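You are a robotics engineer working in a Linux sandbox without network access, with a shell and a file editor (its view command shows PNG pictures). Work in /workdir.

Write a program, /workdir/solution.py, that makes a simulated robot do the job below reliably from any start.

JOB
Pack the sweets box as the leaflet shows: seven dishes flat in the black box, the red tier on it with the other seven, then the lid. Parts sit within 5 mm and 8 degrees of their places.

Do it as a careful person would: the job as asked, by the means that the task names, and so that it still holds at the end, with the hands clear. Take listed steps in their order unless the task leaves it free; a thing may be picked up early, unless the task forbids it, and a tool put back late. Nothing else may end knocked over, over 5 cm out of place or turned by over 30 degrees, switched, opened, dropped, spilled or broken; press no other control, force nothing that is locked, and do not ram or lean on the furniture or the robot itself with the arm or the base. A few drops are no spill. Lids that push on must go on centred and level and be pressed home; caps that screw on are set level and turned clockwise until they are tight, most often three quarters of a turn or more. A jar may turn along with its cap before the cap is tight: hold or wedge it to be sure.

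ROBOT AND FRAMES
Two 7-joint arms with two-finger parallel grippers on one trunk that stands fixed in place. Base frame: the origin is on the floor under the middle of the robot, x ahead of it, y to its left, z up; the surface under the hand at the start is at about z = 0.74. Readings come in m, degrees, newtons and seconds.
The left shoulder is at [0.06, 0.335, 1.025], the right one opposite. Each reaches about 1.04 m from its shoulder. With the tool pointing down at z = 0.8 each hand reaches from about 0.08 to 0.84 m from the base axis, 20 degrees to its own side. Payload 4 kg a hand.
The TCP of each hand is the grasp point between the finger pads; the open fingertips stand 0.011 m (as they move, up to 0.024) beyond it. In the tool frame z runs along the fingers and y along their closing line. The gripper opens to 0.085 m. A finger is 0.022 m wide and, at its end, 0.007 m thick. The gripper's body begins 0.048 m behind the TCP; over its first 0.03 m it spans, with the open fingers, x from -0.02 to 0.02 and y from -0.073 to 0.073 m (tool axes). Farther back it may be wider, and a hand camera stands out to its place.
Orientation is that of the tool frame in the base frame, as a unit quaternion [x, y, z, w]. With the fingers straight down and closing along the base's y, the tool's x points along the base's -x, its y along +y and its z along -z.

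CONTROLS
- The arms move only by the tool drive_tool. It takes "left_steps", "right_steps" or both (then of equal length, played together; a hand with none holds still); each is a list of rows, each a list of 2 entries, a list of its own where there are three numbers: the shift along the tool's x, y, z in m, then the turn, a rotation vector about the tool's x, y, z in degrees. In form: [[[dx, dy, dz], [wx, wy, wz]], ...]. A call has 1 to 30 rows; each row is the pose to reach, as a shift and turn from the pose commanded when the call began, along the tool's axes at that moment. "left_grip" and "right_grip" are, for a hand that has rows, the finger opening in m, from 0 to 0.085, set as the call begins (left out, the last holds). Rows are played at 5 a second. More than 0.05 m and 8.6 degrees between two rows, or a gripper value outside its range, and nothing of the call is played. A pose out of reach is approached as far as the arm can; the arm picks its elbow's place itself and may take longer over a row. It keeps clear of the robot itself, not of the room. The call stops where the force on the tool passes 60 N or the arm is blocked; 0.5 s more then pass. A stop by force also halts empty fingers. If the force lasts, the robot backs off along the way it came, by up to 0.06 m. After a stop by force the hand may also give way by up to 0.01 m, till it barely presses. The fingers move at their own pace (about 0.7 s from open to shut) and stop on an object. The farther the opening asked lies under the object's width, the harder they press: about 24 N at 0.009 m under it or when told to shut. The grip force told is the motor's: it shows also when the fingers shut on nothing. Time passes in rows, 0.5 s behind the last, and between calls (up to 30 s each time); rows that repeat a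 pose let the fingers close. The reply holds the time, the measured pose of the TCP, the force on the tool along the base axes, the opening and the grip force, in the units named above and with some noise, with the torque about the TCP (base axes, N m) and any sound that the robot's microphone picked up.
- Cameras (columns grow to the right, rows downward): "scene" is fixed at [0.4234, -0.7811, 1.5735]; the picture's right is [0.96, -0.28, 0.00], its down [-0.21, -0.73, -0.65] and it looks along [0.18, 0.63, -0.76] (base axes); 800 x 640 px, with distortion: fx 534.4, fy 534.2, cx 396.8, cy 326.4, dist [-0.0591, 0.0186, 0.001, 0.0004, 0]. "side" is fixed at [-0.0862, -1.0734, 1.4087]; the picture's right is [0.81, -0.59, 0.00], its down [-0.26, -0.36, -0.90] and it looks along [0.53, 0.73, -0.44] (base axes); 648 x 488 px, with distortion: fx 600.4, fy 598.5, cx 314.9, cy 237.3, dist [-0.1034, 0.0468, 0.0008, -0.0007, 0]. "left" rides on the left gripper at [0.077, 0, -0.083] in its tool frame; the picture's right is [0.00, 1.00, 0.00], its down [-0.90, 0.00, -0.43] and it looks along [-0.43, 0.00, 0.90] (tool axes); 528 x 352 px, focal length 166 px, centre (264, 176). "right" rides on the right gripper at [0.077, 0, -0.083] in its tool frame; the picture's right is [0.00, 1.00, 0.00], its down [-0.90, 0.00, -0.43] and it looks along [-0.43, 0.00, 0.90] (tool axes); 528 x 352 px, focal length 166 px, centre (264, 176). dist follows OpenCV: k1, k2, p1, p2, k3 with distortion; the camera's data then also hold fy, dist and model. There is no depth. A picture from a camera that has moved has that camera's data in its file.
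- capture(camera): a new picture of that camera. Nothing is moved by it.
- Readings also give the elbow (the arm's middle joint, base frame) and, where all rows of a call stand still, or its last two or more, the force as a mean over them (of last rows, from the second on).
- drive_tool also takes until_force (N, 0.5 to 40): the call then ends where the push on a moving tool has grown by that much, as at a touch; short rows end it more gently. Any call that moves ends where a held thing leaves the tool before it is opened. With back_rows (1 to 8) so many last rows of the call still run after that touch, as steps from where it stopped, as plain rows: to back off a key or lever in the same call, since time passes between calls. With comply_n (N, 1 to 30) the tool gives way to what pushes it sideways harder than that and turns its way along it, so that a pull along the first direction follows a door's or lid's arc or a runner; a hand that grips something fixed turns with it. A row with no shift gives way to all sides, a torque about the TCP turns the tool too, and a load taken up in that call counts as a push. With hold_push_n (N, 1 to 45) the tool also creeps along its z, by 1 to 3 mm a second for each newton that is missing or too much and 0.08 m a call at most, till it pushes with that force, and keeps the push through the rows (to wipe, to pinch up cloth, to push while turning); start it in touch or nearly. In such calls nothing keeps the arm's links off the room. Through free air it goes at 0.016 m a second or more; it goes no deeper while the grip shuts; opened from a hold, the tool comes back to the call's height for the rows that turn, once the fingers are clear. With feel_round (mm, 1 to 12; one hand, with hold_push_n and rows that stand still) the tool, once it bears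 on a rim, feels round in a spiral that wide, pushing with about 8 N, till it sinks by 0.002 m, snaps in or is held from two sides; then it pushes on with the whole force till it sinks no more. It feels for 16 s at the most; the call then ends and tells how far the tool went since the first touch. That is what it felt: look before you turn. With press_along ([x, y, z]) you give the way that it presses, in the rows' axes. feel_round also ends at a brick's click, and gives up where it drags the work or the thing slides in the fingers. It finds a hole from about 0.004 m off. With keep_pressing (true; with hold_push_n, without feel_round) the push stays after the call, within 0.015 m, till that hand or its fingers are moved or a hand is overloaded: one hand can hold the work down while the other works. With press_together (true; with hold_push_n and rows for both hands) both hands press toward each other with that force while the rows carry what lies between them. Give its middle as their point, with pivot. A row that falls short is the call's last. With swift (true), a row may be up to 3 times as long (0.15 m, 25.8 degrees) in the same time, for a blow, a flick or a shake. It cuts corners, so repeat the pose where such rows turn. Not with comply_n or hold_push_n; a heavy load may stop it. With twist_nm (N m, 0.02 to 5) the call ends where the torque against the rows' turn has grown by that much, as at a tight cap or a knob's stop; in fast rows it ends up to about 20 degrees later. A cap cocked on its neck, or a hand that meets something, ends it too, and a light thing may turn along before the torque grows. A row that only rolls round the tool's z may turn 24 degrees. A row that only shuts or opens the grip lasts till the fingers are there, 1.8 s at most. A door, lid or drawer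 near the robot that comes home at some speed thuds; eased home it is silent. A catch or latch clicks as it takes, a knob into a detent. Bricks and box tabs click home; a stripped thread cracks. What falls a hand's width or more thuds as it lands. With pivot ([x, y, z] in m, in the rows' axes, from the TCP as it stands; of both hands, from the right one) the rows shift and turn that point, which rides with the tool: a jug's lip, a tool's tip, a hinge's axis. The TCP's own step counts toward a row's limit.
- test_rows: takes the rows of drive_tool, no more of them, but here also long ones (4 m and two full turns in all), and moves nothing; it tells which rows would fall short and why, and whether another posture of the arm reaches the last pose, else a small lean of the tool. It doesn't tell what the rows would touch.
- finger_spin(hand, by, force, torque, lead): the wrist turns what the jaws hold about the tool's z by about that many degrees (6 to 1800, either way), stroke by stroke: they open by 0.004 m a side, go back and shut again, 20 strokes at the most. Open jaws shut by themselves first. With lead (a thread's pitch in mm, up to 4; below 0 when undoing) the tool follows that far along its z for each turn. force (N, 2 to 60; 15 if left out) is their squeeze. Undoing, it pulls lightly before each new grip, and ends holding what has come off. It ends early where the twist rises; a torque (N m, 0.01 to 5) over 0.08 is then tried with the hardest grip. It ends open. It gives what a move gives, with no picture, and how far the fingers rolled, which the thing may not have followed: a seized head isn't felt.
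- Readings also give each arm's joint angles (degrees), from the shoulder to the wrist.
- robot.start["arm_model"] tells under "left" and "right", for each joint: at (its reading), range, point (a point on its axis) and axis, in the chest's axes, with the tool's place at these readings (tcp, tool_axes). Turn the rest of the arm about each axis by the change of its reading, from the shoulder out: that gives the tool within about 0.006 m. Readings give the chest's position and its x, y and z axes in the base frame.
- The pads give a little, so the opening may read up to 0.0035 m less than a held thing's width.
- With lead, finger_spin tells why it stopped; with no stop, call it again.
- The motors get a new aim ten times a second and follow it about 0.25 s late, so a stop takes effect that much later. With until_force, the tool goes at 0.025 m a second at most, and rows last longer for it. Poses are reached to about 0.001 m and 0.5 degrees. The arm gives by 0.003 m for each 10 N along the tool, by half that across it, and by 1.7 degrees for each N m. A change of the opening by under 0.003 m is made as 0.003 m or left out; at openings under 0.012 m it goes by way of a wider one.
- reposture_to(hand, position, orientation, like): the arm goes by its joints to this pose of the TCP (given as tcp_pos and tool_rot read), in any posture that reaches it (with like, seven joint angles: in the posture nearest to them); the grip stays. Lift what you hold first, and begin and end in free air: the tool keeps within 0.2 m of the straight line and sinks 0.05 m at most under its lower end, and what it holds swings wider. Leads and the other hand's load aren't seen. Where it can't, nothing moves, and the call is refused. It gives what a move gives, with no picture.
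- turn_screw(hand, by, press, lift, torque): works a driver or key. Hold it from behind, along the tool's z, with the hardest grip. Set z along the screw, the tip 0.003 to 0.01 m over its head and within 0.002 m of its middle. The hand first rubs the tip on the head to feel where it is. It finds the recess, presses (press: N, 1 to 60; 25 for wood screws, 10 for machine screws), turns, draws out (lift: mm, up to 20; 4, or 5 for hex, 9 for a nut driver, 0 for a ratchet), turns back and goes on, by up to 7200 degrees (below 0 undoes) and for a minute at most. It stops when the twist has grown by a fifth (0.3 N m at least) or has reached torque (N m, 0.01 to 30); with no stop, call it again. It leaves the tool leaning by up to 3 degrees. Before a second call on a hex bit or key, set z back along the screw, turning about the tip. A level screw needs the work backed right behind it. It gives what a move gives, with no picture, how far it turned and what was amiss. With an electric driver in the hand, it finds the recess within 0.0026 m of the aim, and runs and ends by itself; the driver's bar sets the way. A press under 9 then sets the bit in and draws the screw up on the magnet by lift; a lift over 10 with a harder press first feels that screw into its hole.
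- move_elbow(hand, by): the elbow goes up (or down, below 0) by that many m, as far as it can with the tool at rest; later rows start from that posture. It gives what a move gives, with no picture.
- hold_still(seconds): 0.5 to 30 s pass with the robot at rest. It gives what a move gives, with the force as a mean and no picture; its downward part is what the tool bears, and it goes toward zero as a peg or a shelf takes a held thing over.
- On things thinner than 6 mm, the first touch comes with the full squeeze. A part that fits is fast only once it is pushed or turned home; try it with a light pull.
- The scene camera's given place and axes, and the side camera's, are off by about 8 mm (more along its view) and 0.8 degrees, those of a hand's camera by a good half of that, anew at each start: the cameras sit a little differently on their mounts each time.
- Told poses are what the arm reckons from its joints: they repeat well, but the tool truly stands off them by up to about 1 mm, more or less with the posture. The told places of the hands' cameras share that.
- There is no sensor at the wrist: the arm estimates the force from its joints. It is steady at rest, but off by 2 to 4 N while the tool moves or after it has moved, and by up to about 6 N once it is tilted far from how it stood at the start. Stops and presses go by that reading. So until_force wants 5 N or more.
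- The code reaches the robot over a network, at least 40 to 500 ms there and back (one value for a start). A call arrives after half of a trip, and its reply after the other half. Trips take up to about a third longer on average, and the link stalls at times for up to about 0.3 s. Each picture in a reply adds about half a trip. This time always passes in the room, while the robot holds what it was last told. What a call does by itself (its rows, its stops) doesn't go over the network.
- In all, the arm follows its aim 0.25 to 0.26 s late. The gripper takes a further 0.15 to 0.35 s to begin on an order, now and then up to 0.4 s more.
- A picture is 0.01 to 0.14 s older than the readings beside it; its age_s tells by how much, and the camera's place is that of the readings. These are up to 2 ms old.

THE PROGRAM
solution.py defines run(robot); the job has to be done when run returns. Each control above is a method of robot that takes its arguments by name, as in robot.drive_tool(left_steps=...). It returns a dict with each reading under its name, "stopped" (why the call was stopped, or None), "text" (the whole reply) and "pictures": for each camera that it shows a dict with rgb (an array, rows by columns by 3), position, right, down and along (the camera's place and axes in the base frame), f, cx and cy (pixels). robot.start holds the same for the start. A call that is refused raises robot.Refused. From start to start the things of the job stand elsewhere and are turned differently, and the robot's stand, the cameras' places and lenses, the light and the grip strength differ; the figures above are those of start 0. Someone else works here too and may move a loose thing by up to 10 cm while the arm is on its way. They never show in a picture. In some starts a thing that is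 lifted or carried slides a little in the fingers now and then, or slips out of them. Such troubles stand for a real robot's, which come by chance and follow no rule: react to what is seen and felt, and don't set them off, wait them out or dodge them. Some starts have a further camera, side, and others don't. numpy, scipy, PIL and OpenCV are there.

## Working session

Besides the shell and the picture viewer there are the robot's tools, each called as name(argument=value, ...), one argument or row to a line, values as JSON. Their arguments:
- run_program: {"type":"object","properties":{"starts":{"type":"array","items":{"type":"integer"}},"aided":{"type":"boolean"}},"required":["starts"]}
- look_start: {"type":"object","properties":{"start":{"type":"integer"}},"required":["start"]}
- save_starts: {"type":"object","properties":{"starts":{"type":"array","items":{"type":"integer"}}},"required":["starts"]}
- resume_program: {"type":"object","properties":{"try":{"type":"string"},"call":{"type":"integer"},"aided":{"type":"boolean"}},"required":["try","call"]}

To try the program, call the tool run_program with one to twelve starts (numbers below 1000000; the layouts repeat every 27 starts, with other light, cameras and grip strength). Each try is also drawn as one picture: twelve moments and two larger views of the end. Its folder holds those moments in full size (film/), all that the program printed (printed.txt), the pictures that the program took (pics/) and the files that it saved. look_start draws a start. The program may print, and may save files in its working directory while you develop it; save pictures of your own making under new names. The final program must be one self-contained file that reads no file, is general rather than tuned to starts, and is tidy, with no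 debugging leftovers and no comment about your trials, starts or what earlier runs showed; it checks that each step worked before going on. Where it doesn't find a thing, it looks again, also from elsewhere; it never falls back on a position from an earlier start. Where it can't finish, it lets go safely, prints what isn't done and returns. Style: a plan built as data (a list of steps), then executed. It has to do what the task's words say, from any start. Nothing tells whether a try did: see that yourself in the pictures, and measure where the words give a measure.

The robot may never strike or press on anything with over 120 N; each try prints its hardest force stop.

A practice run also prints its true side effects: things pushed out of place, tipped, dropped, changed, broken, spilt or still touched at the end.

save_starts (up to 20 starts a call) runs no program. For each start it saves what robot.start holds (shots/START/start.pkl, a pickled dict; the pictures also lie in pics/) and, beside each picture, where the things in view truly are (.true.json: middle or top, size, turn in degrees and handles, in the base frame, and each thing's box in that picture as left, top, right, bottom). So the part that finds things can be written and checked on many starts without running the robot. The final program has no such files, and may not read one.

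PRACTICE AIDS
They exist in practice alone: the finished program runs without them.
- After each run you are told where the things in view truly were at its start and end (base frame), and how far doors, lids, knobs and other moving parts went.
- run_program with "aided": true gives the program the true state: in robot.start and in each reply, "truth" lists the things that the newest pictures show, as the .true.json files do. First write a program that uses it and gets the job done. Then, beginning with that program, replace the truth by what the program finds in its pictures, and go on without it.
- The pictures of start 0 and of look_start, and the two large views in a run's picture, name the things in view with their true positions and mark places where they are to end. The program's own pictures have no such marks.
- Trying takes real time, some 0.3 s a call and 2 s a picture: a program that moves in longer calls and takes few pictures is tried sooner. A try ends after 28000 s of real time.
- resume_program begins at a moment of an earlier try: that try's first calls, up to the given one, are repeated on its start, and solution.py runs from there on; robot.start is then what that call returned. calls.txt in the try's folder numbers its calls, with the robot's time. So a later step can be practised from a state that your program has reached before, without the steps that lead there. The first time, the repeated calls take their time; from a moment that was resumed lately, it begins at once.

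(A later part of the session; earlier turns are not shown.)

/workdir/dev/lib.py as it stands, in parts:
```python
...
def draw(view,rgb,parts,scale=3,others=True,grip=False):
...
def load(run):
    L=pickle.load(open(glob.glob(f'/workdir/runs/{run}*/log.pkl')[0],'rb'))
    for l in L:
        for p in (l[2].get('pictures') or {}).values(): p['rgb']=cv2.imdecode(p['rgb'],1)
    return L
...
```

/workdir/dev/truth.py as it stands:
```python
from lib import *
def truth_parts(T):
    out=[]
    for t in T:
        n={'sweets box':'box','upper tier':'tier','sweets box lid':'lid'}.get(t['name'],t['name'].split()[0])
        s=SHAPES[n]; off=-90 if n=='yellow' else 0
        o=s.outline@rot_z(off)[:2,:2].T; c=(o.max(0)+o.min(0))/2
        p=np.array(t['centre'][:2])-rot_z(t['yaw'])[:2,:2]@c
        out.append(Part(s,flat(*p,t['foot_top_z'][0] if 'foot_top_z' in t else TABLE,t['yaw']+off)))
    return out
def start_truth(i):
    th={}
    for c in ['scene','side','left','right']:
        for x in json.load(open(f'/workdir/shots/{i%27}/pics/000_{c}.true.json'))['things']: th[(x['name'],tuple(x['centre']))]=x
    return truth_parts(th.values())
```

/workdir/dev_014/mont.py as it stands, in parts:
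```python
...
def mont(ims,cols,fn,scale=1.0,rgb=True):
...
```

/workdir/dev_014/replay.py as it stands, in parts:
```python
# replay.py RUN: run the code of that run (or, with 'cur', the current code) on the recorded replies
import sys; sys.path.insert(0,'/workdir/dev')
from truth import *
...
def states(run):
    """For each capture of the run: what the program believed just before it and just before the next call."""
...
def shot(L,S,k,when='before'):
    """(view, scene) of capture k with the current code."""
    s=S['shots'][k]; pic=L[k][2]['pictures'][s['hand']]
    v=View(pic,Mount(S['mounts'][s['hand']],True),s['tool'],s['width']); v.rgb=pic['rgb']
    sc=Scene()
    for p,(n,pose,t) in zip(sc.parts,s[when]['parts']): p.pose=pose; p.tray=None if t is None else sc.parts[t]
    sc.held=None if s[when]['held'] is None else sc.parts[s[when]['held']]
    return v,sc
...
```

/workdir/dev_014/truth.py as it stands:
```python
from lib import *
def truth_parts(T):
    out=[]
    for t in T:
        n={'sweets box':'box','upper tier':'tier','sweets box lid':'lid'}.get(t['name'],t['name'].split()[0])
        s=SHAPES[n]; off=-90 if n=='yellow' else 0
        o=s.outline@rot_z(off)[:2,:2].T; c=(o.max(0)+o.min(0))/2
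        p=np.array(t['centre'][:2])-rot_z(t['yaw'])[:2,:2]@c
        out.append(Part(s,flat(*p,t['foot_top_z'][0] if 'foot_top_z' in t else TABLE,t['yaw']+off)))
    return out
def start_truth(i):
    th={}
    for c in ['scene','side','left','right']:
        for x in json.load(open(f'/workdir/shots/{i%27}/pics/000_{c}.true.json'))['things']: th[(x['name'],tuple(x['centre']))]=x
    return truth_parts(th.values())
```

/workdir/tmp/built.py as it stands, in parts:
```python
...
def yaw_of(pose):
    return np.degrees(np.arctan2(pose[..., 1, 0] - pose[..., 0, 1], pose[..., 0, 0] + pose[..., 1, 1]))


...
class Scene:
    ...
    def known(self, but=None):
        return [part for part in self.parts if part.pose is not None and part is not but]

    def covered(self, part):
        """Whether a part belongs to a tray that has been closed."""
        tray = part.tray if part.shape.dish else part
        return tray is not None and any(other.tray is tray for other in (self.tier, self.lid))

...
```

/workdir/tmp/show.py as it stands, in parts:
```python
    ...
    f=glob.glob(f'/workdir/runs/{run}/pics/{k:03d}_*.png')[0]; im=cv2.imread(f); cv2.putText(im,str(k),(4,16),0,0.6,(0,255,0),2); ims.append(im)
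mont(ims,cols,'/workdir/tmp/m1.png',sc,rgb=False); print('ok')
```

run_program(
  starts=[0,1,4,5],
  aided=true,
)

```text
start 0: the program ran to its end; ended at 871 s after 346 calls; force stops 0; side effects: none; picture: runs/015_start0/film.png
truly, at the start (base frame, m): sweets box middle [0.572, -0.074, 0.769], turned -90.0 degrees; upper tier middle [0.823, 0.083, 0.772], turned -87.0 degrees; sweets box lid middle [0.859, -0.14, 0.759], turned -97.0 degrees; red red date dish middle [0.522, 0.374, 0.762], turned 175.0 degrees; red red date dish middle [0.478, 0.2, 0.762], turned 97.0 degrees; green pumpkin seed dish middle [0.656, 0.096, 0.762], turned 12.0 degrees; blue dried plum dish middle [0.527, 0.066, 0.762], turned -1.0 degrees; white lotus seed dish middle [0.602, 0.238, 0.762], turned -30.0 degrees; yellow candied ginger dish middle [0.768, 0.27, 0.762], turned -159.0 degrees; yellow candied ginger dish middle [0.704, 0.361, 0.762], turned 8.0 degrees; teal melon seed dish middle [0.516, -0.28, 0.762], turned -164.0 degrees; teal melon seed dish middle [0.709, -0.462, 0.762], turned 18.0 degrees; purple longan dish middle [0.731, -0.329, 0.762], turned 93.0 degrees; purple longan dish middle [0.621, -0.338, 0.762], turned 30.0 degrees; pink peanut dish middle [0.578, -0.532, 0.762], turned -98.0 degrees; pink peanut dish middle [0.676, -0.222, 0.762], turned 18.0 degrees
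truly, at the end (base frame, m): sweets box middle [0.572, -0.073, 0.769], turned -90.0 degrees; upper tier middle [0.572, -0.073, 0.824], turned -90.0 degrees; sweets box lid middle [0.572, -0.072, 0.869], turned -90.0 degrees; red red date dish middle [0.617, -0.073, 0.768], turned -90.0 degrees; red red date dish middle [0.572, -0.03, 0.768], turned 0.0 degrees; green pumpkin seed dish middle [0.527, -0.118, 0.768], turned -90.0 degrees; blue dried plum dish middle [0.509, -0.052, 0.768], turned 91.0 degrees; white lotus seed dish middle [0.572, -0.116, 0.768], turned 1.0 degrees; yellow candied ginger dish middle [0.615, -0.138, 0.768], turned 0.0 degrees; yellow candied ginger dish middle [0.55, -0.073, 0.768], turned -90.0 degrees; teal melon seed dish middle [0.518, -0.115, 0.826], turned -180.0 degrees; teal melon seed dish middle [0.627, -0.029, 0.826], turned 0.0 degrees; purple longan dish middle [0.627, -0.114, 0.826], turned -180.0 degrees; purple longan dish middle [0.517, -0.03, 0.826], turned 0.0 degrees; pink peanut dish middle [0.571, -0.01, 0.826], turned 0.0 degrees; pink peanut dish middle [0.572, -0.136, 0.826], turned -180.0 degrees
5 -0.0 0.5]
   target off [-0.9 -0.7 -1.0 0.4 -0.0 -0.5] 0.79 211 [0.13 0.18 0.1 ]
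   down False [0.2 0.2 1.8 0.2 0.1 0.3] call 277
      gauge 0.81 74 [-0.1 -1.0 -0.2 0.1 0.0 -0.1] 0.89 76 [-0.2 -1.7 -2.3 2.5 0.4 -0.1]
   after [-0.1 -1.0 -0.2 0.1 0.0 -0.1]
put the pink dish into the tier right True 0.6 tilt 0 call 280
   pick off [-1.3 0.5 -0.2 -0.1 -0.0 0.2]
      gauge 0.73 89 [-0.2 -0.2 0.3 -0.3 0.0 -0.6] 0.77 104 [-0.3 -0.8 0.8 -1.5 0.2 -0.3]
   target off [0.2 0.6 -0.3 0.3 -0.0 0.6] 0.85 183 [0.06 0.15 0.07]
   down True [-0.1 -0.0 1.0 0.1 -0.0 -0.2] call 292
   pressed [0.0 0.2 1.0 0.1 -0.0 0.4] [-0.4, 1.2, 1.3]
      gauge 0.66 109 [0.0 -0.1 -0.1 -0.0 0.0 0.9] 0.74 117 [0.1 -3.9 -0.4 -6.8 0.0 0.4]
   after [0.1 -3.9 -0.4 -6.8 0.0 0.4]
put the pink dish into the tier right True 0.7 tilt 0 call 297
   pick off [-0.2 3.7 0.7 6.7 -0.0 -0.1]
      gauge 0.74 89 [-0.1 0.3 0.1 -0.2 0.0 -0.2] 0.74 89 [-0.1 -0.1 0.2 -1.0 0.1 -0.1]
   target off [-0.1 -0.4 -0.1 0.2 -0.0 0.2] 0.81 182 [0.06 0.16 0.07]
   down False [0.6 0.2 1.1 -0.1 0.1 0.0] call 307
      gauge 0.70 107 [0.4 -0.2 0.2 -0.1 -0.0 0.4] 0.75 116 [0.4 -3.5 0.1 -6.2 0.0 0.2]
   after [0.4 -0.2 0.2 -0.1 -0.0 0.4]
put the orange dish into the tier right True 1.7 tilt 21 call 310
   pick off [-1.2 1.0 -0.1 0.0 0.1 0.2]
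      gauge 0.87 114 [0.8 -0.7 0.7 -0.1 0.0 0.2] 0.87 114 [0.9 -1.0 1.1 -0.7 -0.3 0.2]
   target off [-1.1 0.1 -0.7 0.1 -0.0 -0.1] 0.72 219 [0.15 0.09 0.08]
   down False [0.4 0.5 1.5 0.1 0.1 0.1] call 320
      gauge 0.95 121 [0.2 0.3 -0.1 -0.0 0.0 -0.0] 0.95 121 [0.1 0.3 -0.1 -0.1 0.0 -0.0]
   after [0.2 0.3 -0.1 -0.0 0.0 -0.0]
   inspect
      purple 0.79 [-0.4 0.4 -0.9 -0.0 -0.0 -0.1]
      teal 0.88 [0.6 0.5 -0.6 -0.0 -0.1 0.2]
      purple 0.80 [0.1 0.7 -0.3 -0.0 -0.1 0.1]
      teal 0.87 [-0.1 0.5 -0.8 -0.1 0.0 -0.2]
      pink 0.71 [-0.3 -0.2 -0.8 -0.1 0.0 -0.0]
      pink 0.76 [0.1 -0.5 -0.1 -0.1 -0.0 0.2]
      orange 0.92 [-0.2 0.3 -0.8 -0.0 0.0 -0.2]
put on the lid right True 3.4 tilt 27 call 325
   pick off [0.1 -0.6 -0.1 -0.2 -0.0 0.1]
      gauge 0.83 112 [-0.3 -0.4 0.5 -0.1 -0.4 -0.1] 0.84 112 [-0.3 -0.3 0.6 -0.1 -0.4 -0.1]
   target off [0.3 0.9 -0.5 0.1 0.4 0.1] 0.95 104 [0.38 0.51 0.13]
   down True [0.0 -0.2 2.0 -0.0 -0.0 -0.0] call 336
   pressed [0.5 -0.0 1.5 -0.1 -0.0 -0.1] [-1.8, -1.8, -1.0]
      gauge 0.90 411 [0.5 -0.1 0.4 -0.1 0.2 -0.0] 0.90 410 [0.5 -0.1 0.5 -0.1 0.2 0.0]
   after [0.5 -0.1 0.4 -0.1 0.2 -0.0]
The box is packed.
cpu 92 calls 347 pictures 86

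start 1: the program ran to its end; ended at 835 s after 373 calls; force stops 0; side effects: none; picture: runs/015_start1/film.png
truly, at the start (base frame, m): sweets box middle [0.576, -0.021, 0.769], turned -85.0 degrees; upper tier middle [0.84, 0.108, 0.772], turned -90.0 degrees; sweets box lid middle [0.837, -0.121, 0.759], turned -90.0 degrees; red red date dish middle [0.555, 0.45, 0.762], turned -165.0 degrees; red red date dish middle [0.506, 0.282, 0.762], turned 90.0 degrees; green pumpkin seed dish middle [0.68, 0.179, 0.762], turned 15.0 degrees; blue dried plum dish middle [0.552, 0.142, 0.762], turned -9.0 degrees; white lotus seed dish middle [0.646, 0.317, 0.762], turned 129.0 degrees; yellow candied ginger dish middle [0.821, 0.457, 0.762], turned 74.0 degrees; yellow candied ginger dish middle [0.787, 0.312, 0.762], turned -32.0 degrees; teal melon seed dish middle [0.491, -0.379, 0.762], turned -154.0 degrees; teal melon seed dish middle [0.682, -0.188, 0.762], turned -5.0 degrees; purple longan dish middle [0.639, -0.307, 0.762], turned -88.0 degrees; purple longan dish middle [0.769, -0.434, 0.762], turned -50.0 degrees; pink peanut dish middle [0.845, -0.277, 0.762], turned -38.0 degrees; pink peanut dish middle [0.507, -0.192, 0.762], turned 33.0 degrees
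truly, at the end (base frame, m): sweets box middle [0.577, -0.021, 0.769], turned -85.0 degrees; upper tier middle [0.578, -0.022, 0.824], turned -85.0 degrees; sweets box lid middle [0.578, -0.021, 0.869], turned -85.0 degrees; red red date dish middle [0.622, -0.018, 0.768], turned -85.0 degrees; red red date dish middle [0.574, 0.022, 0.768], turned 4.0 degrees; green pumpkin seed dish middle [0.537, -0.069, 0.768], turned -85.0 degrees; blue dried plum dish middle [0.513, -0.005, 0.768], turned 95.0 degrees; white lotus seed dish middle [0.582, -0.064, 0.768], turned 95.0 degrees; yellow candied ginger dish middle [0.625, -0.083, 0.768], turned 4.0 degrees; yellow candied ginger dish middle [0.556, -0.023, 0.768], turned -86.0 degrees; teal melon seed dish middle [0.526, -0.069, 0.826], turned -175.0 degrees; teal melon seed dish middle [0.63, 0.025, 0.826], turned 5.0 degrees; purple longan dish middle [0.52, 0.017, 0.826], turned 5.0 degrees; purple longan dish middle [0.637, -0.06, 0.826], turned -175.0 degrees; pink peanut dish middle [0.583, -0.084, 0.826], turned -175.0 degrees; pink peanut dish middle [0.573, 0.041, 0.826], turned 5.0 degrees
0 -0.1]
      gauge 0.60 120 [0.2 0.2 0.6 -0.3 -0.0 -0.0] 0.63 120 [-0.2 -0.2 1.7 -2.0 0.2 -0.3]
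   target off [-1.2 -0.7 -0.6 0.3 0.0 0.0] 0.75 215 [0.15 0.2  0.11]
   down False [-0.1 0.1 0.7 0.0 -0.0 -0.0] call 307
      gauge 0.74 77 [0.1 -0.9 -0.3 0.1 0.0 -0.3] 0.82 72 [0.1 -1.5 -2.2 2.5 0.2 0.1]
   after [0.1 -1.5 -2.2 2.5 0.2 0.1]
put the pink dish into the tier right True 4.5 tilt 27 call 310
   pick off [-0.8 0.3 -0.2 0.0 0.0 0.1]
      gauge 0.61 62 [0.3 0.5 0.6 0.1 -0.0 -0.4] 0.52 94 [0.4 -1.1 2.7 -2.3 -0.4 -1.0]
   target off [-0.0 -0.4 -0.6 -0.1 0.0 0.6] 0.76 139 [0.18 0.27 0.11]
   down False [0.3 0.3 0.3 0.1 0.2 -0.1] call 320
      gauge 0.75 76 [0.4 -0.3 -0.1 -0.0 0.0 0.1] 0.83 76 [-1.3 -3.7 4.2 -6.2 2.0 0.4]
   after [-1.3 -3.7 4.2 -6.2 2.0 0.4]
put the pink dish into the tier right True 0.3 tilt 0 call 323
   pick off [1.2 0.9 -5.7 2.0 -1.7 -0.6]
      gauge 0.47 95 [0.0 0.7 0.1 -0.1 0.0 1.6] 0.47 95 [-0.1 0.4 0.2 -0.7 0.3 1.6]
   target off [-0.6 -1.1 -0.1 0.1 -0.0 -1.5] 0.77 194 [0.07 0.19 0.07]
   down False [0.5 0.7 1.4 -0.2 -0.1 0.1] call 334
      gauge 0.58 129 [0.0 0.9 -0.0 -0.1 -0.0 -0.5] 0.66 141 [0.4 -1.9 -2.2 -4.1 -0.5 -0.3]
   after [0.4 -1.9 -2.2 -4.1 -0.5 -0.3]
put the orange dish into the tier right True 0.0 tilt 0 call 337
   pick off [-0.1 0.8 -0.1 -0.0 -0.1 -0.1]
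      gauge 0.85 132 [0.1 -0.0 1.5 -0.1 0.3 -0.0] 0.86 132 [0.4 0.0 2.0 -0.1 0.2 -0.0]
   target off [0.3 -0.4 -1.5 0.1 -0.3 -0.1] 0.74 242 [0.13 0.08 0.06]
   down True [-0.2 0.3 7.1 0.0 -0.2 -0.1] call 347
   pressed [0.2 0.3 7.1 0.1 -0.1 -0.1] [-3.2, -0.9, 7.3]
      gauge 0.94 142 [0.7 0.3 -0.2 0.0 0.0 2.4] 0.94 142 [0.5 0.3 -0.4 0.1 0.4 2.5]
   after [0.7 0.3 -0.2 0.0 0.0 2.4]
   inspect
      purple 0.80 [0.0 0.0 -0.8 0.1 0.0 -0.0]
      teal 0.83 [0.6 -0.1 -0.3 0.1 -0.0 -0.0]
      purple 0.80 [0.6 -0.5 -0.3 0.0 -0.0 0.0]
      teal 0.86 [-1.1 -0.9 -0.9 0.0 0.0 -0.2]
      pink 0.67 [-0.2 0.1 -0.3 0.1 0.0 -0.1]
      pink 0.69 [-0.4 0.3 -0.5 0.0 0.0 -0.2]
      orange 0.84 [0.9 0.3 -0.6 0.0 0.1 2.5]
put on the lid right True 2.3 tilt 21 call 354
   pick off [-2.5 -0.2 -0.6 -0.0 0.1 0.0]
      gauge 0.79 117 [0.9 0.2 1.7 -0.1 -0.6 -0.0] 0.84 117 [0.9 0.3 2.1 -0.1 -0.4 -0.1]
   target off [-0.7 -0.2 -1.7 0.1 0.6 0.1] 0.88 159 [0.2  0.34 0.1 ]
   down False [0.3 0.8 3.1 0.0 -0.3 0.1] call 365
      gauge 0.86 450 [0.1 0.4 0.4 0.1 0.2 0.0] 0.86 450 [0.1 0.4 0.5 0.1 0.2 0.0]
   after [0.1 0.4 0.4 0.1 0.2 0.0]
The box is packed.
cpu 107 calls 374 pictures 96

start 4: the program ran to its end; ended at 671 s after 310 calls; force stops 0; side effects: none; picture: runs/015_start4/film.png
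truly, at the start (base frame, m): sweets box middle [0.545, 0.026, 0.769], turned -96.0 degrees; upper tier middle [0.837, 0.051, 0.772], turned -102.0 degrees; sweets box lid middle [0.8, -0.162, 0.759], turned 178.0 degrees; red red date dish middle [0.625, 0.318, 0.762], turned -3.0 degrees; red red date dish middle [0.512, 0.296, 0.762], turned 82.0 degrees; green pumpkin seed dish middle [0.683, 0.202, 0.762], turned 1.0 degrees; blue dried plum dish middle [0.556, 0.159, 0.762], turned -10.0 degrees; white lotus seed dish middle [0.904, 0.243, 0.762], turned -92.0 degrees; yellow candied ginger dish middle [0.599, 0.226, 0.762], turned -9.0 degrees; yellow candied ginger dish middle [0.683, 0.451, 0.762], turned 135.0 degrees; teal melon seed dish middle [0.432, -0.378, 0.762], turned 134.0 degrees; teal melon seed dish middle [0.551, -0.142, 0.762], turned -100.0 degrees; purple longan dish middle [0.663, -0.382, 0.762], turned 169.0 degrees; purple longan dish middle [0.443, -0.234, 0.762], turned 39.0 degrees; pink peanut dish middle [0.531, -0.438, 0.762], turned 89.0 degrees; pink peanut dish middle [0.795, -0.356, 0.762], turned 104.0 degrees
truly, at the end (base frame, m): sweets box middle [0.545, 0.026, 0.769], turned -96.0 degrees; upper tier middle [0.837, 0.051, 0.772], turned -102.0 degrees; sweets box lid middle [0.8, -0.162, 0.759], turned 178.0 degrees; red red date dish middle [0.604, 0.3, 0.762], turned -50.0 degrees; red red date dish middle [0.512, 0.296, 0.762], turned 82.0 degrees; green pumpkin seed dish middle [0.683, 0.202, 0.762], turned 1.0 degrees; blue dried plum dish middle [0.556, 0.159, 0.762], turned -10.0 degrees; white lotus seed dish middle [0.904, 0.243, 0.762], turned -92.0 degrees; yellow candied ginger dish middle [0.599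, 0.226, 0.762], turned -9.0 degrees; yellow candied ginger dish middle [0.683, 0.451, 0.762], turned 135.0 degrees; teal melon seed dish middle [0.432, -0.378, 0.762], turned 134.0 degrees; teal melon seed dish middle [0.551, -0.142, 0.762], turned -100.0 degrees; purple longan dish middle [0.663, -0.382, 0.762], turned 169.0 degrees; purple longan dish middle [0.443, -0.234, 0.762], turned 39.0 degrees; pink peanut dish middle [0.531, -0.438, 0.762], turned 89.0 degrees; pink peanut dish middle [0.795, -0.356, 0.762], turned 104.0 degrees
.91 259 [0.7 0.0 -0.2 0.3 -0.3 -0.1]
   target off [-0.5 0.1 0.2 -0.1 0.2 0.0] 0.58 186 [0.23 0.15 0.11]
   down True [0.2 0.2 52.6 -0.1 -0.1 -0.2] call 264
      gauge 0.91 258 [-0.0 0.3 0.1 0.1 -0.3 -0.0] 0.91 259 [-0.0 0.2 0.1 0.4 -0.3 -0.2]
   target off [1.6 -0.2 -0.1 -0.1 0.3 0.0] 0.56 185 [0.24 0.14 0.11]
   down True [0.5 -0.2 53.1 0.3 0.0 -0.1] call 269
put the red dish into the box: the red part does not go down into its place
      gauge 0.85 259 [-0.2 -0.2 -0.2 0.1 -0.2 -0.2] 0.84 259 [-0.1 -0.2 -0.2 0.2 -0.1 -0.2]
   target off [0.3 0.3 0.2 -0.1 0.2 0.2] None
   down False [-0.0 -0.2 1.0 -0.0 0.2 0.0] call 275
      gauge 0.94 291 [-0.1 -0.1 -1.1 -0.1 -0.0 0.0] 0.94 291 [-0.2 -0.2 -1.4 -0.3 -0.1 0.1]
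   after [-0.1 -0.1 -1.1 -0.1 -0.0 0.0]
put the red dish into the box left True 0.1 tilt 0 call 279
   pick off [0.0 -0.1 0.1 0.0 -0.0 0.0]
      gauge 0.90 259 [0.2 -0.1 1.6 0.3 0.3 -0.3] 0.91 259 [0.3 -0.1 1.8 0.4 0.2 -0.3]
   target off [-1.5 0.5 -1.6 -0.3 -0.3 0.3] 0.60 187 [0.23 0.14 0.11]
   down True [0.9 0.2 52.6 0.0 -0.5 0.2] call 289
      gauge 0.91 258 [-0.0 -0.0 0.1 0.0 -0.2 0.0] 0.91 258 [0.0 -0.0 0.1 0.1 -0.2 -0.0]
   target off [0.7 0.2 -0.1 -0.0 0.2 0.6] 0.55 186 [0.23 0.15 0.11]
   down True [0.7 -0.7 53.0 -0.1 0.1 -0.3] call 294
      gauge 0.91 258 [0.1 -0.0 0.2 0.1 -0.2 -0.0] 0.90 259 [0.1 -0.1 0.2 0.3 -0.2 -0.1]
   target off [0.7 -0.3 -0.2 -0.1 0.2 -0.6] 0.58 185 [0.23 0.14 0.12]
   down True [-0.1 -0.2 53.3 0.1 -0.1 0.3] call 299
put the red dish into the box: the red part does not go down into its place
      gauge 0.84 260 [0.0 0.2 -0.9 -0.0 0.1 -0.1] 0.84 260 [-0.1 0.0 -1.1 0.1 0.4 -0.2]
   target off [-0.1 -0.2 0.9 0.0 -0.1 0.1] None
   down False [0.6 0.2 0.4 0.1 0.1 0.1] call 305
      gauge 0.94 294 [-0.9 2.9 -1.2 -0.1 -0.1 0.1] 0.94 295 [-1.0 2.8 -1.4 -0.4 -0.2 0.2]
   after [-0.9 2.9 -1.2 -0.1 -0.1 0.1]
put the red dish into the box: all attempts failed
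Not done: put the red dish into the box; put the red dish into the box; put the green dish into the box; put the blue dish into the box; put the yellow dish into the box; put the white dish into the box; put the yellow dish into the box; inspect the box; put on the tier; put the purple dish into the tier; put the teal dish into the tier; put the purple dish into the tier; put the teal dish into the tier; put the pink dish into the tier; put the pink dish into the tier; put the orange dish into the tier; inspect the tier; put on the lid
cpu 119 calls 311 pictures 78

start 5: the program ran to its end; ended at 793 s after 338 calls; force stops 0; side effects: none; picture: runs/015_start5/film.png
truly, at the start (base frame, m): sweets box middle [0.561, -0.086, 0.769], turned -91.0 degrees; upper tier middle [0.812, 0.036, 0.772], turned -84.0 degrees; sweets box lid middle [0.824, -0.214, 0.759], turned -9.0 degrees; red red date dish middle [0.494, 0.344, 0.762], turned 164.0 degrees; red red date dish middle [0.469, 0.166, 0.762], turned 92.0 degrees; green pumpkin seed dish middle [0.65, 0.082, 0.762], turned 9.0 degrees; blue dried plum dish middle [0.479, 0.052, 0.762], turned 5.0 degrees; white lotus seed dish middle [0.847, 0.202, 0.762], turned 92.0 degrees; yellow candied ginger dish middle [0.555, 0.127, 0.762], turned -2.0 degrees; yellow candied ginger dish middle [0.783, 0.324, 0.762], turned 52.0 degrees; teal melon seed dish middle [0.484, -0.511, 0.762], turned -94.0 degrees; teal melon seed dish middle [0.666, -0.278, 0.762], turned 1.0 degrees; purple longan dish middle [0.706, -0.408, 0.762], turned -98.0 degrees; purple longan dish middle [0.466, -0.256, 0.762], turned -86.0 degrees; pink peanut dish middle [0.572, -0.59, 0.762], turned -161.0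 degrees; pink peanut dish middle [0.568, -0.243, 0.762], turned 46.0 degrees
truly, at the end (base frame, m): sweets box middle [0.561, -0.086, 0.769], turned -91.0 degrees; upper tier middle [0.561, -0.086, 0.824], turned -91.0 degrees; sweets box lid middle [0.561, -0.085, 0.869], turned -1.0 degrees; red red date dish middle [0.605, -0.087, 0.768], turned -91.0 degrees; red red date dish middle [0.562, -0.042, 0.768], turned -1.0 degrees; green pumpkin seed dish middle [0.515, -0.13, 0.768], turned -91.0 degrees; blue dried plum dish middle [0.497, -0.063, 0.768], turned 89.0 degrees; white lotus seed dish middle [0.56, -0.128, 0.768], turned 89.0 degrees; yellow candied ginger dish middle [0.538, -0.086, 0.768], turned -91.0 degrees; yellow candied ginger dish middle [0.602, -0.152, 0.768], turned -2.0 degrees; teal melon seed dish middle [0.505, -0.127, 0.826], turned 179.0 degrees; teal melon seed dish middle [0.617, -0.045, 0.826], turned -1.0 degrees; purple longan dish middle [0.615, -0.129, 0.826], turned 179.0 degrees; purple longan dish middle [0.508, -0.042, 0.826], turned -1.0 degrees; pink peanut dish middle [0.564, -0.023, 0.826], turned -1.0 degrees; pink peanut dish middle [0.559, -0.148, 0.826], turned 179.0 degrees
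call 265
   pick off [-0.2 1.7 0.2 -0.0 0.0 -0.1]
      gauge 0.84 130 [-0.8 -1.1 0.2 -0.1 0.3 -0.1] 0.84 129 [-1.0 -1.1 0.2 -0.1 0.7 -0.0]
   target off [0.5 1.1 -0.2 0.1 -0.3 0.1] 0.87 214 [0.09 0.11 0.09]
   down False [-0.1 0.4 1.1 -0.1 -0.0 0.1] call 275
      gauge 0.81 123 [-0.1 -0.1 0.1 0.0 0.0 0.2] 0.82 120 [-0.0 -0.1 0.2 0.0 -0.1 0.2]
   after [-0.1 -0.1 0.1 0.0 0.0 0.2]
put the pink dish into the tier right True 0.5 tilt 0 call 278
   pick off [0.0 -0.1 -0.3 -0.0 -0.0 -0.3]
      gauge 0.69 120 [0.4 0.9 0.9 -0.3 -0.1 -0.1] 0.71 120 [0.5 0.6 1.6 -1.5 -0.2 0.0]
   target off [-1.0 -1.3 -0.9 0.3 0.1 -0.1] 0.88 213 [0.14 0.17 0.1 ]
   down False [1.1 0.1 1.0 0.1 0.0 -0.0] call 288
      gauge 0.67 79 [1.4 -0.8 -0.1 0.1 0.0 0.3] 0.75 78 [1.2 -0.7 -1.1 2.7 0.7 0.4]
   after [1.2 -0.7 -1.1 2.7 0.7 0.4]
put the pink dish into the tier right True 1.7 tilt -10 call 291
   pick off [-0.4 0.7 -0.0 -0.0 -0.0 0.2]
      gauge 0.62 88 [0.4 -0.3 -0.0 -0.3 0.0 -0.2] 0.62 80 [0.3 -1.7 4.0 -5.8 -0.1 -0.3]
   target off [-0.5 0.7 0.0 0.3 -0.0 0.3] 0.89 179 [0.06 0.18 0.08]
   down False [0.5 0.3 0.4 0.1 -0.0 0.1] call 301
      gauge 0.72 130 [-0.5 -0.1 0.1 -0.1 -0.0 0.2] 0.70 101 [-1.1 -1.9 -0.2 -2.6 1.5 0.0]
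   after [-0.5 -0.1 0.1 -0.1 -0.0 0.2]
put the orange dish into the tier right True 0.2 tilt 0 call 304
   pick off [-0.1 0.9 0.4 -0.1 0.2 -0.1]
      gauge 0.93 113 [0.4 0.2 0.8 -0.1 0.3 0.1] 0.93 113 [0.6 0.2 1.0 -0.1 0.2 0.1]
   target off [-0.1 -0.6 -0.8 0.1 -0.3 -0.1] 0.88 252 [0.1  0.08 0.05]
   down False [0.9 0.2 1.1 -0.1 0.0 -0.1] call 314
      gauge 0.96 130 [0.8 0.3 -0.4 -0.0 0.0 0.3] 0.96 130 [0.6 0.2 -0.6 -0.2 0.2 0.3]
   after [0.8 0.3 -0.4 -0.0 0.0 0.3]
   inspect
      purple 0.85 [0.5 -0.1 -0.3 -0.0 0.0 0.0]
      teal 0.84 [0.4 -1.0 -0.6 -0.1 -0.0 -0.0]
      purple 0.82 [0.3 0.3 -0.3 -0.0 -0.0 -0.0]
      teal 0.87 [-0.6 -0.1 -0.6 -0.1 0.0 0.0]
      pink 0.67 [1.4 -0.1 -0.2 -0.1 0.0 0.1]
      pink 0.75 [-0.5 -0.1 -0.1 -0.1 -0.0 -0.3]
      orange 0.93 [0.9 0.3 -0.7 -0.1 0.0 -0.1]
put on the lid right True 1.7 tilt 15 call 319
   pick off [-2.1 -0.5 0.1 0.0 -0.0 0.1]
      gauge 0.84 115 [-0.0 -0.1 0.3 -0.1 0.1 0.3] 0.84 115 [0.0 -0.0 0.4 -0.2 0.2 0.3]
   target off [-0.2 -0.1 -0.3 0.1 -0.1 -0.3] 0.94 169 [0.2  0.29 0.09]
   down False [-0.3 -0.2 1.2 0.1 -0.3 0.2] call 330
      gauge 0.89 445 [0.4 0.3 0.3 0.0 0.1 -0.1] 0.89 445 [0.4 0.3 0.3 0.0 0.1 -0.1]
   after [0.4 0.3 0.3 0.0 0.1 -0.1]
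The box is packed.
cpu 99 calls 339 pictures 85
```

```bash
cd /workdir && head -40 runs/015_start4/printed.txt | cut -c1-200; export OMP_NUM_THREADS=1; python3 dev/replay.py 015_start4 & python3 dev/replay.py 015_start1; wait; grep -hE "^(put|set|inspect).*: |found" runs/015_start[015]/printed.txt
```

```text
   found box call 45 False
   found pink call 65 False
put the red dish into the box left True 1.0 tilt 0 call 65
   pick off [-1.1 0.1 0.2 0.0 -0.1 0.0]
      gauge 0.91 258 [-0.7 -0.1 1.3 0.1 0.2 0.4] 0.91 258 [-0.5 -0.1 1.5 0.1 0.1 0.4]
   target off [6.6 0.2 -1.3 -0.1 -0.2 -0.4] 0.59 191 [0.2  0.13 0.1 ]
      gauge 0.91 260 [0.2 -0.2 -0.1 -0.0 0.0 -0.1] 0.91 260 [0.2 -0.2 -0.0 -0.1 0.0 -0.1]
   target off [-0.0 -0.0 0.1 0.0 -0.0 0.1] 0.58 185 [0.23 0.15 0.11]
   down True [1.1 -0.2 53.3 0.0 -0.3 -0.2] call 79
      gauge 0.91 258 [-0.2 0.4 -0.0 0.1 -0.1 0.0] 0.91 260 [-0.2 0.4 -0.0 0.2 -0.1 -0.1]
   target off [0.4 -0.3 0.0 -0.1 0.1 0.0] 0.58 184 [0.23 0.14 0.11]
   down True [-0.2 -0.4 53.2 0.2 0.1 0.3] call 84
      gauge 0.91 260 [0.1 -0.2 -0.1 -0.0 -0.3 -0.1] 0.91 260 [0.2 -0.2 -0.1 -0.0 -0.3 -0.2]
   target off [0.1 0.3 0.1 0.0 0.3 0.1] 0.60 185 [0.22 0.14 0.11]
   down True [0.1 -0.3 53.1 0.0 -0.1 -0.2] call 89
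put the red dish into the box: the red part does not go down into its place
      gauge 0.84 259 [0.3 0.3 -0.7 0.2 -0.2 0.0] 0.84 259 [0.2 0.2 -0.9 0.3 -0.2 -0.0]
   target off [-0.1 -0.1 0.7 -0.2 0.2 -0.0] None
   down False [0.4 0.1 0.3 -0.1 0.1 0.3] call 95
      gauge 0.93 292 [-0.4 1.5 -1.1 -0.0 -0.0 0.5] 0.93 292 [-0.5 1.3 -1.4 -0.2 0.0 0.6]
   after [-0.4 1.5 -1.1 -0.0 -0.0 0.5]
put the red dish into the box left True 0.1 tilt 0 call 99
   pick off [-0.0 -0.2 -0.1 0.0 -0.0 -0.0]
      gauge 0.91 258 [-0.2 -0.0 1.2 0.2 0.2 -0.1] 0.91 258 [-0.1 -0.0 1.3 0.2 0.2 -0.1]
   target off [1.5 0.0 -1.2 -0.2 -0.2 0.1] 0.56 187 [0.22 0.14 0.11]
   down True [0.1 -0.1 52.5 0.2 -0.4 0.0] call 109
      gauge 0.90 258 [0.4 0.0 0.3 0.1 -0.3 -0.1] 0.91 258 [0.5 0.0 0.4 0.1 -0.5 -0.1]
   target off [-1.3 0.0 -0.3 -0.1 0.3 0.1] 0.61 184 [0.23 0.14 0.11]
   down True [0.1 -0.3 52.7 0.1 0.0 -0.1] call 114
      gauge 0.90 258 [0.1 -0.1 -0.2 -0.1 -0.4 0.0] 0.90 259 [0.2 -0.1 -0.2 0.0 -0.5 -0.0]
   target off [0.1 0.1 0.2 0.1 0.4 -0.0] 0.59 186 [0.22 0.14 0.11]
   down True [0.0 0.2 52.8 -0.1 -0.3 -0.2] call 119
put the red dish into the box: the red part does not go down into its place
      gauge 0.86 257 [-0.4 0.1 -0.0 0.1 -0.0 -0.1] 0.86 257 [-0.4 0.1 -0.0 0.2 0.0 -0.2]
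   target off [0.5 0.0 0.0 -0.1 0.0 0.1] None
   down False [-0.9 0.6 0.7 0.0 0.4 0.3] call 125
      gauge 0.94 296 [-3.0 3.2 -1.1 -0.0 -0.1 0.4] 0.94 297 [-3.1 3.1 -1.4 -0.3 -0.2 0.5]
   after [-3.0 3.2 -1.1 -0.0 -0.1 0.4]
put the red dish into the box left True 0.1 tilt 0 call 129
   pick off [0.1 -0.1 0.3 0.0 0.0 -0.0]
015_start1 96 {'right': array([ 0.804, -2.492, -5.112, -0.048,  0.001,  0.103]), 'left': array([-3.449, -1.718, -7.459,  0.126,  0.232, -0.039])}
replay ended: all attempts failed
015_start4 78 {'right': array([ -1.954,  -1.136, -12.805,   0.438,   0.131,   0.369]), 'left': array([-3.565, -1.351,  8.145,  0.088,  0.331,  0.208])}
   found pink call 45 False
put the red dish into the box: the red part has been moved
put the red dish into the box: the red part has been moved
put the red dish into the box: the fingers met something above the red part
put the red dish into the box: the fingers met something above the red part
put the red dish into the box: the red part does not go down into its place
put the yellow dish into the box: the fingers do not hold the yellow part
put the yellow dish into the box: the yellow part has been moved
```

View /workdir/runs/015_start4/film.png

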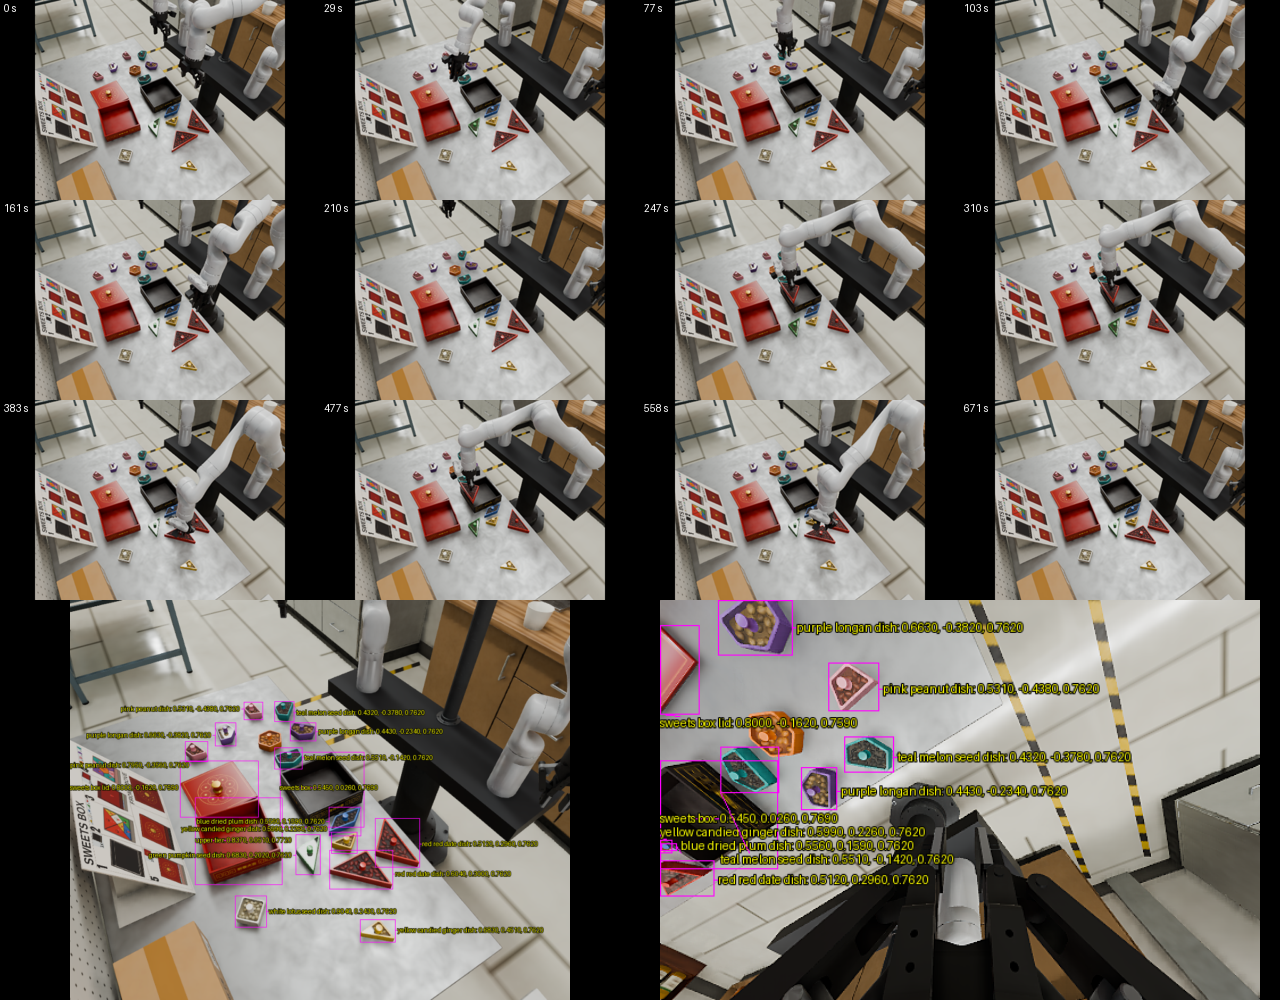

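```bash
cd /workdir && cat > tmp/ov.py <<'EOF'
# ov.py RUN calls scale cols [when] : overlay beliefs
import sys; sys.path.insert(0,'/workdir/dev')
from replay import *
run=sys.argv[1]; L=load(run); S=states(run); ims=[]
ks=[int(k) for k in sys.argv[2].split(',')]; sc_=float(sys.argv[3]); when=sys.argv[5] if len(sys.argv)>5 else 'after'
gam=float(sys.argv[6]) if len(sys.argv)>6 else 1
for k in ks:
    k=min(S['shots'],key=lambda j:abs(j-k)); v,sc=shot(L,S,k,'after' if when=='raw' else when)
    im=draw(v,np.uint8(255*(v.rgb/255)**gam),[] if when=='raw' else [p for p in sc.known() if not sc.covered(p)],sc_); cv2.putText(im,str(k),(4,20),0,0.7,(0,255,0),2); ims.append(im)
mont(ims,int(sys.argv[4]),'/workdir/tmp/m1.png'); print('ok')
EOF
python3 - <<'EOF'
import sys; sys.path.insert(0,'/workdir/dev')
from replay import *
S=states('015_start4'); print(list(S['shots'])[:45])
for k,s in S['shots'].items():
    p=s['after']['parts'][0][1]
    if p is not None and k<100: print(k,s['hand'],p[:3,3],round(yaw_of(p),1))
EOF
python3 tmp/ov.py 015_start4 74,76 2.6 1 after 0.6
```

```text
[4, 6, 8, 10, 12, 14, 16, 20, 22, 24, 26, 28, 30, 32, 34, 36, 38, 40, 42, 44, 46, 48, 50, 52, 54, 56, 58, 60, 64, 68, 74, 76, 81, 86, 92, 97, 100, 106, 111, 116, 122, 127, 130, 136, 141]
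44 left [0.545 0.026 0.74 ] 84.3
46 left [0.545 0.026 0.74 ] 84.3
48 left [0.545 0.026 0.74 ] 84.3
50 left [0.545 0.026 0.74 ] 84.3
52 left [0.545 0.026 0.74 ] 84.3
54 left [0.546 0.029 0.74 ] 84.3
56 left [0.546 0.026 0.741] 84.3
58 left [0.546 0.026 0.741] 84.3
60 left [0.545 0.025 0.74 ] 84.3
64 right [0.545 0.025 0.74 ] -95.7
68 left [0.545 0.025 0.74 ] -95.7
74 left [0.551 0.025 0.741] -95.6
76 left [0.551 0.025 0.74 ] -95.7
81 left [0.551 0.025 0.74 ] -95.6
86 left [0.551 0.025 0.74 ] -95.7
92 left [0.551 0.025 0.74 ] -95.7
97 left [0.551 0.025 0.74 ] -95.7
ok
```

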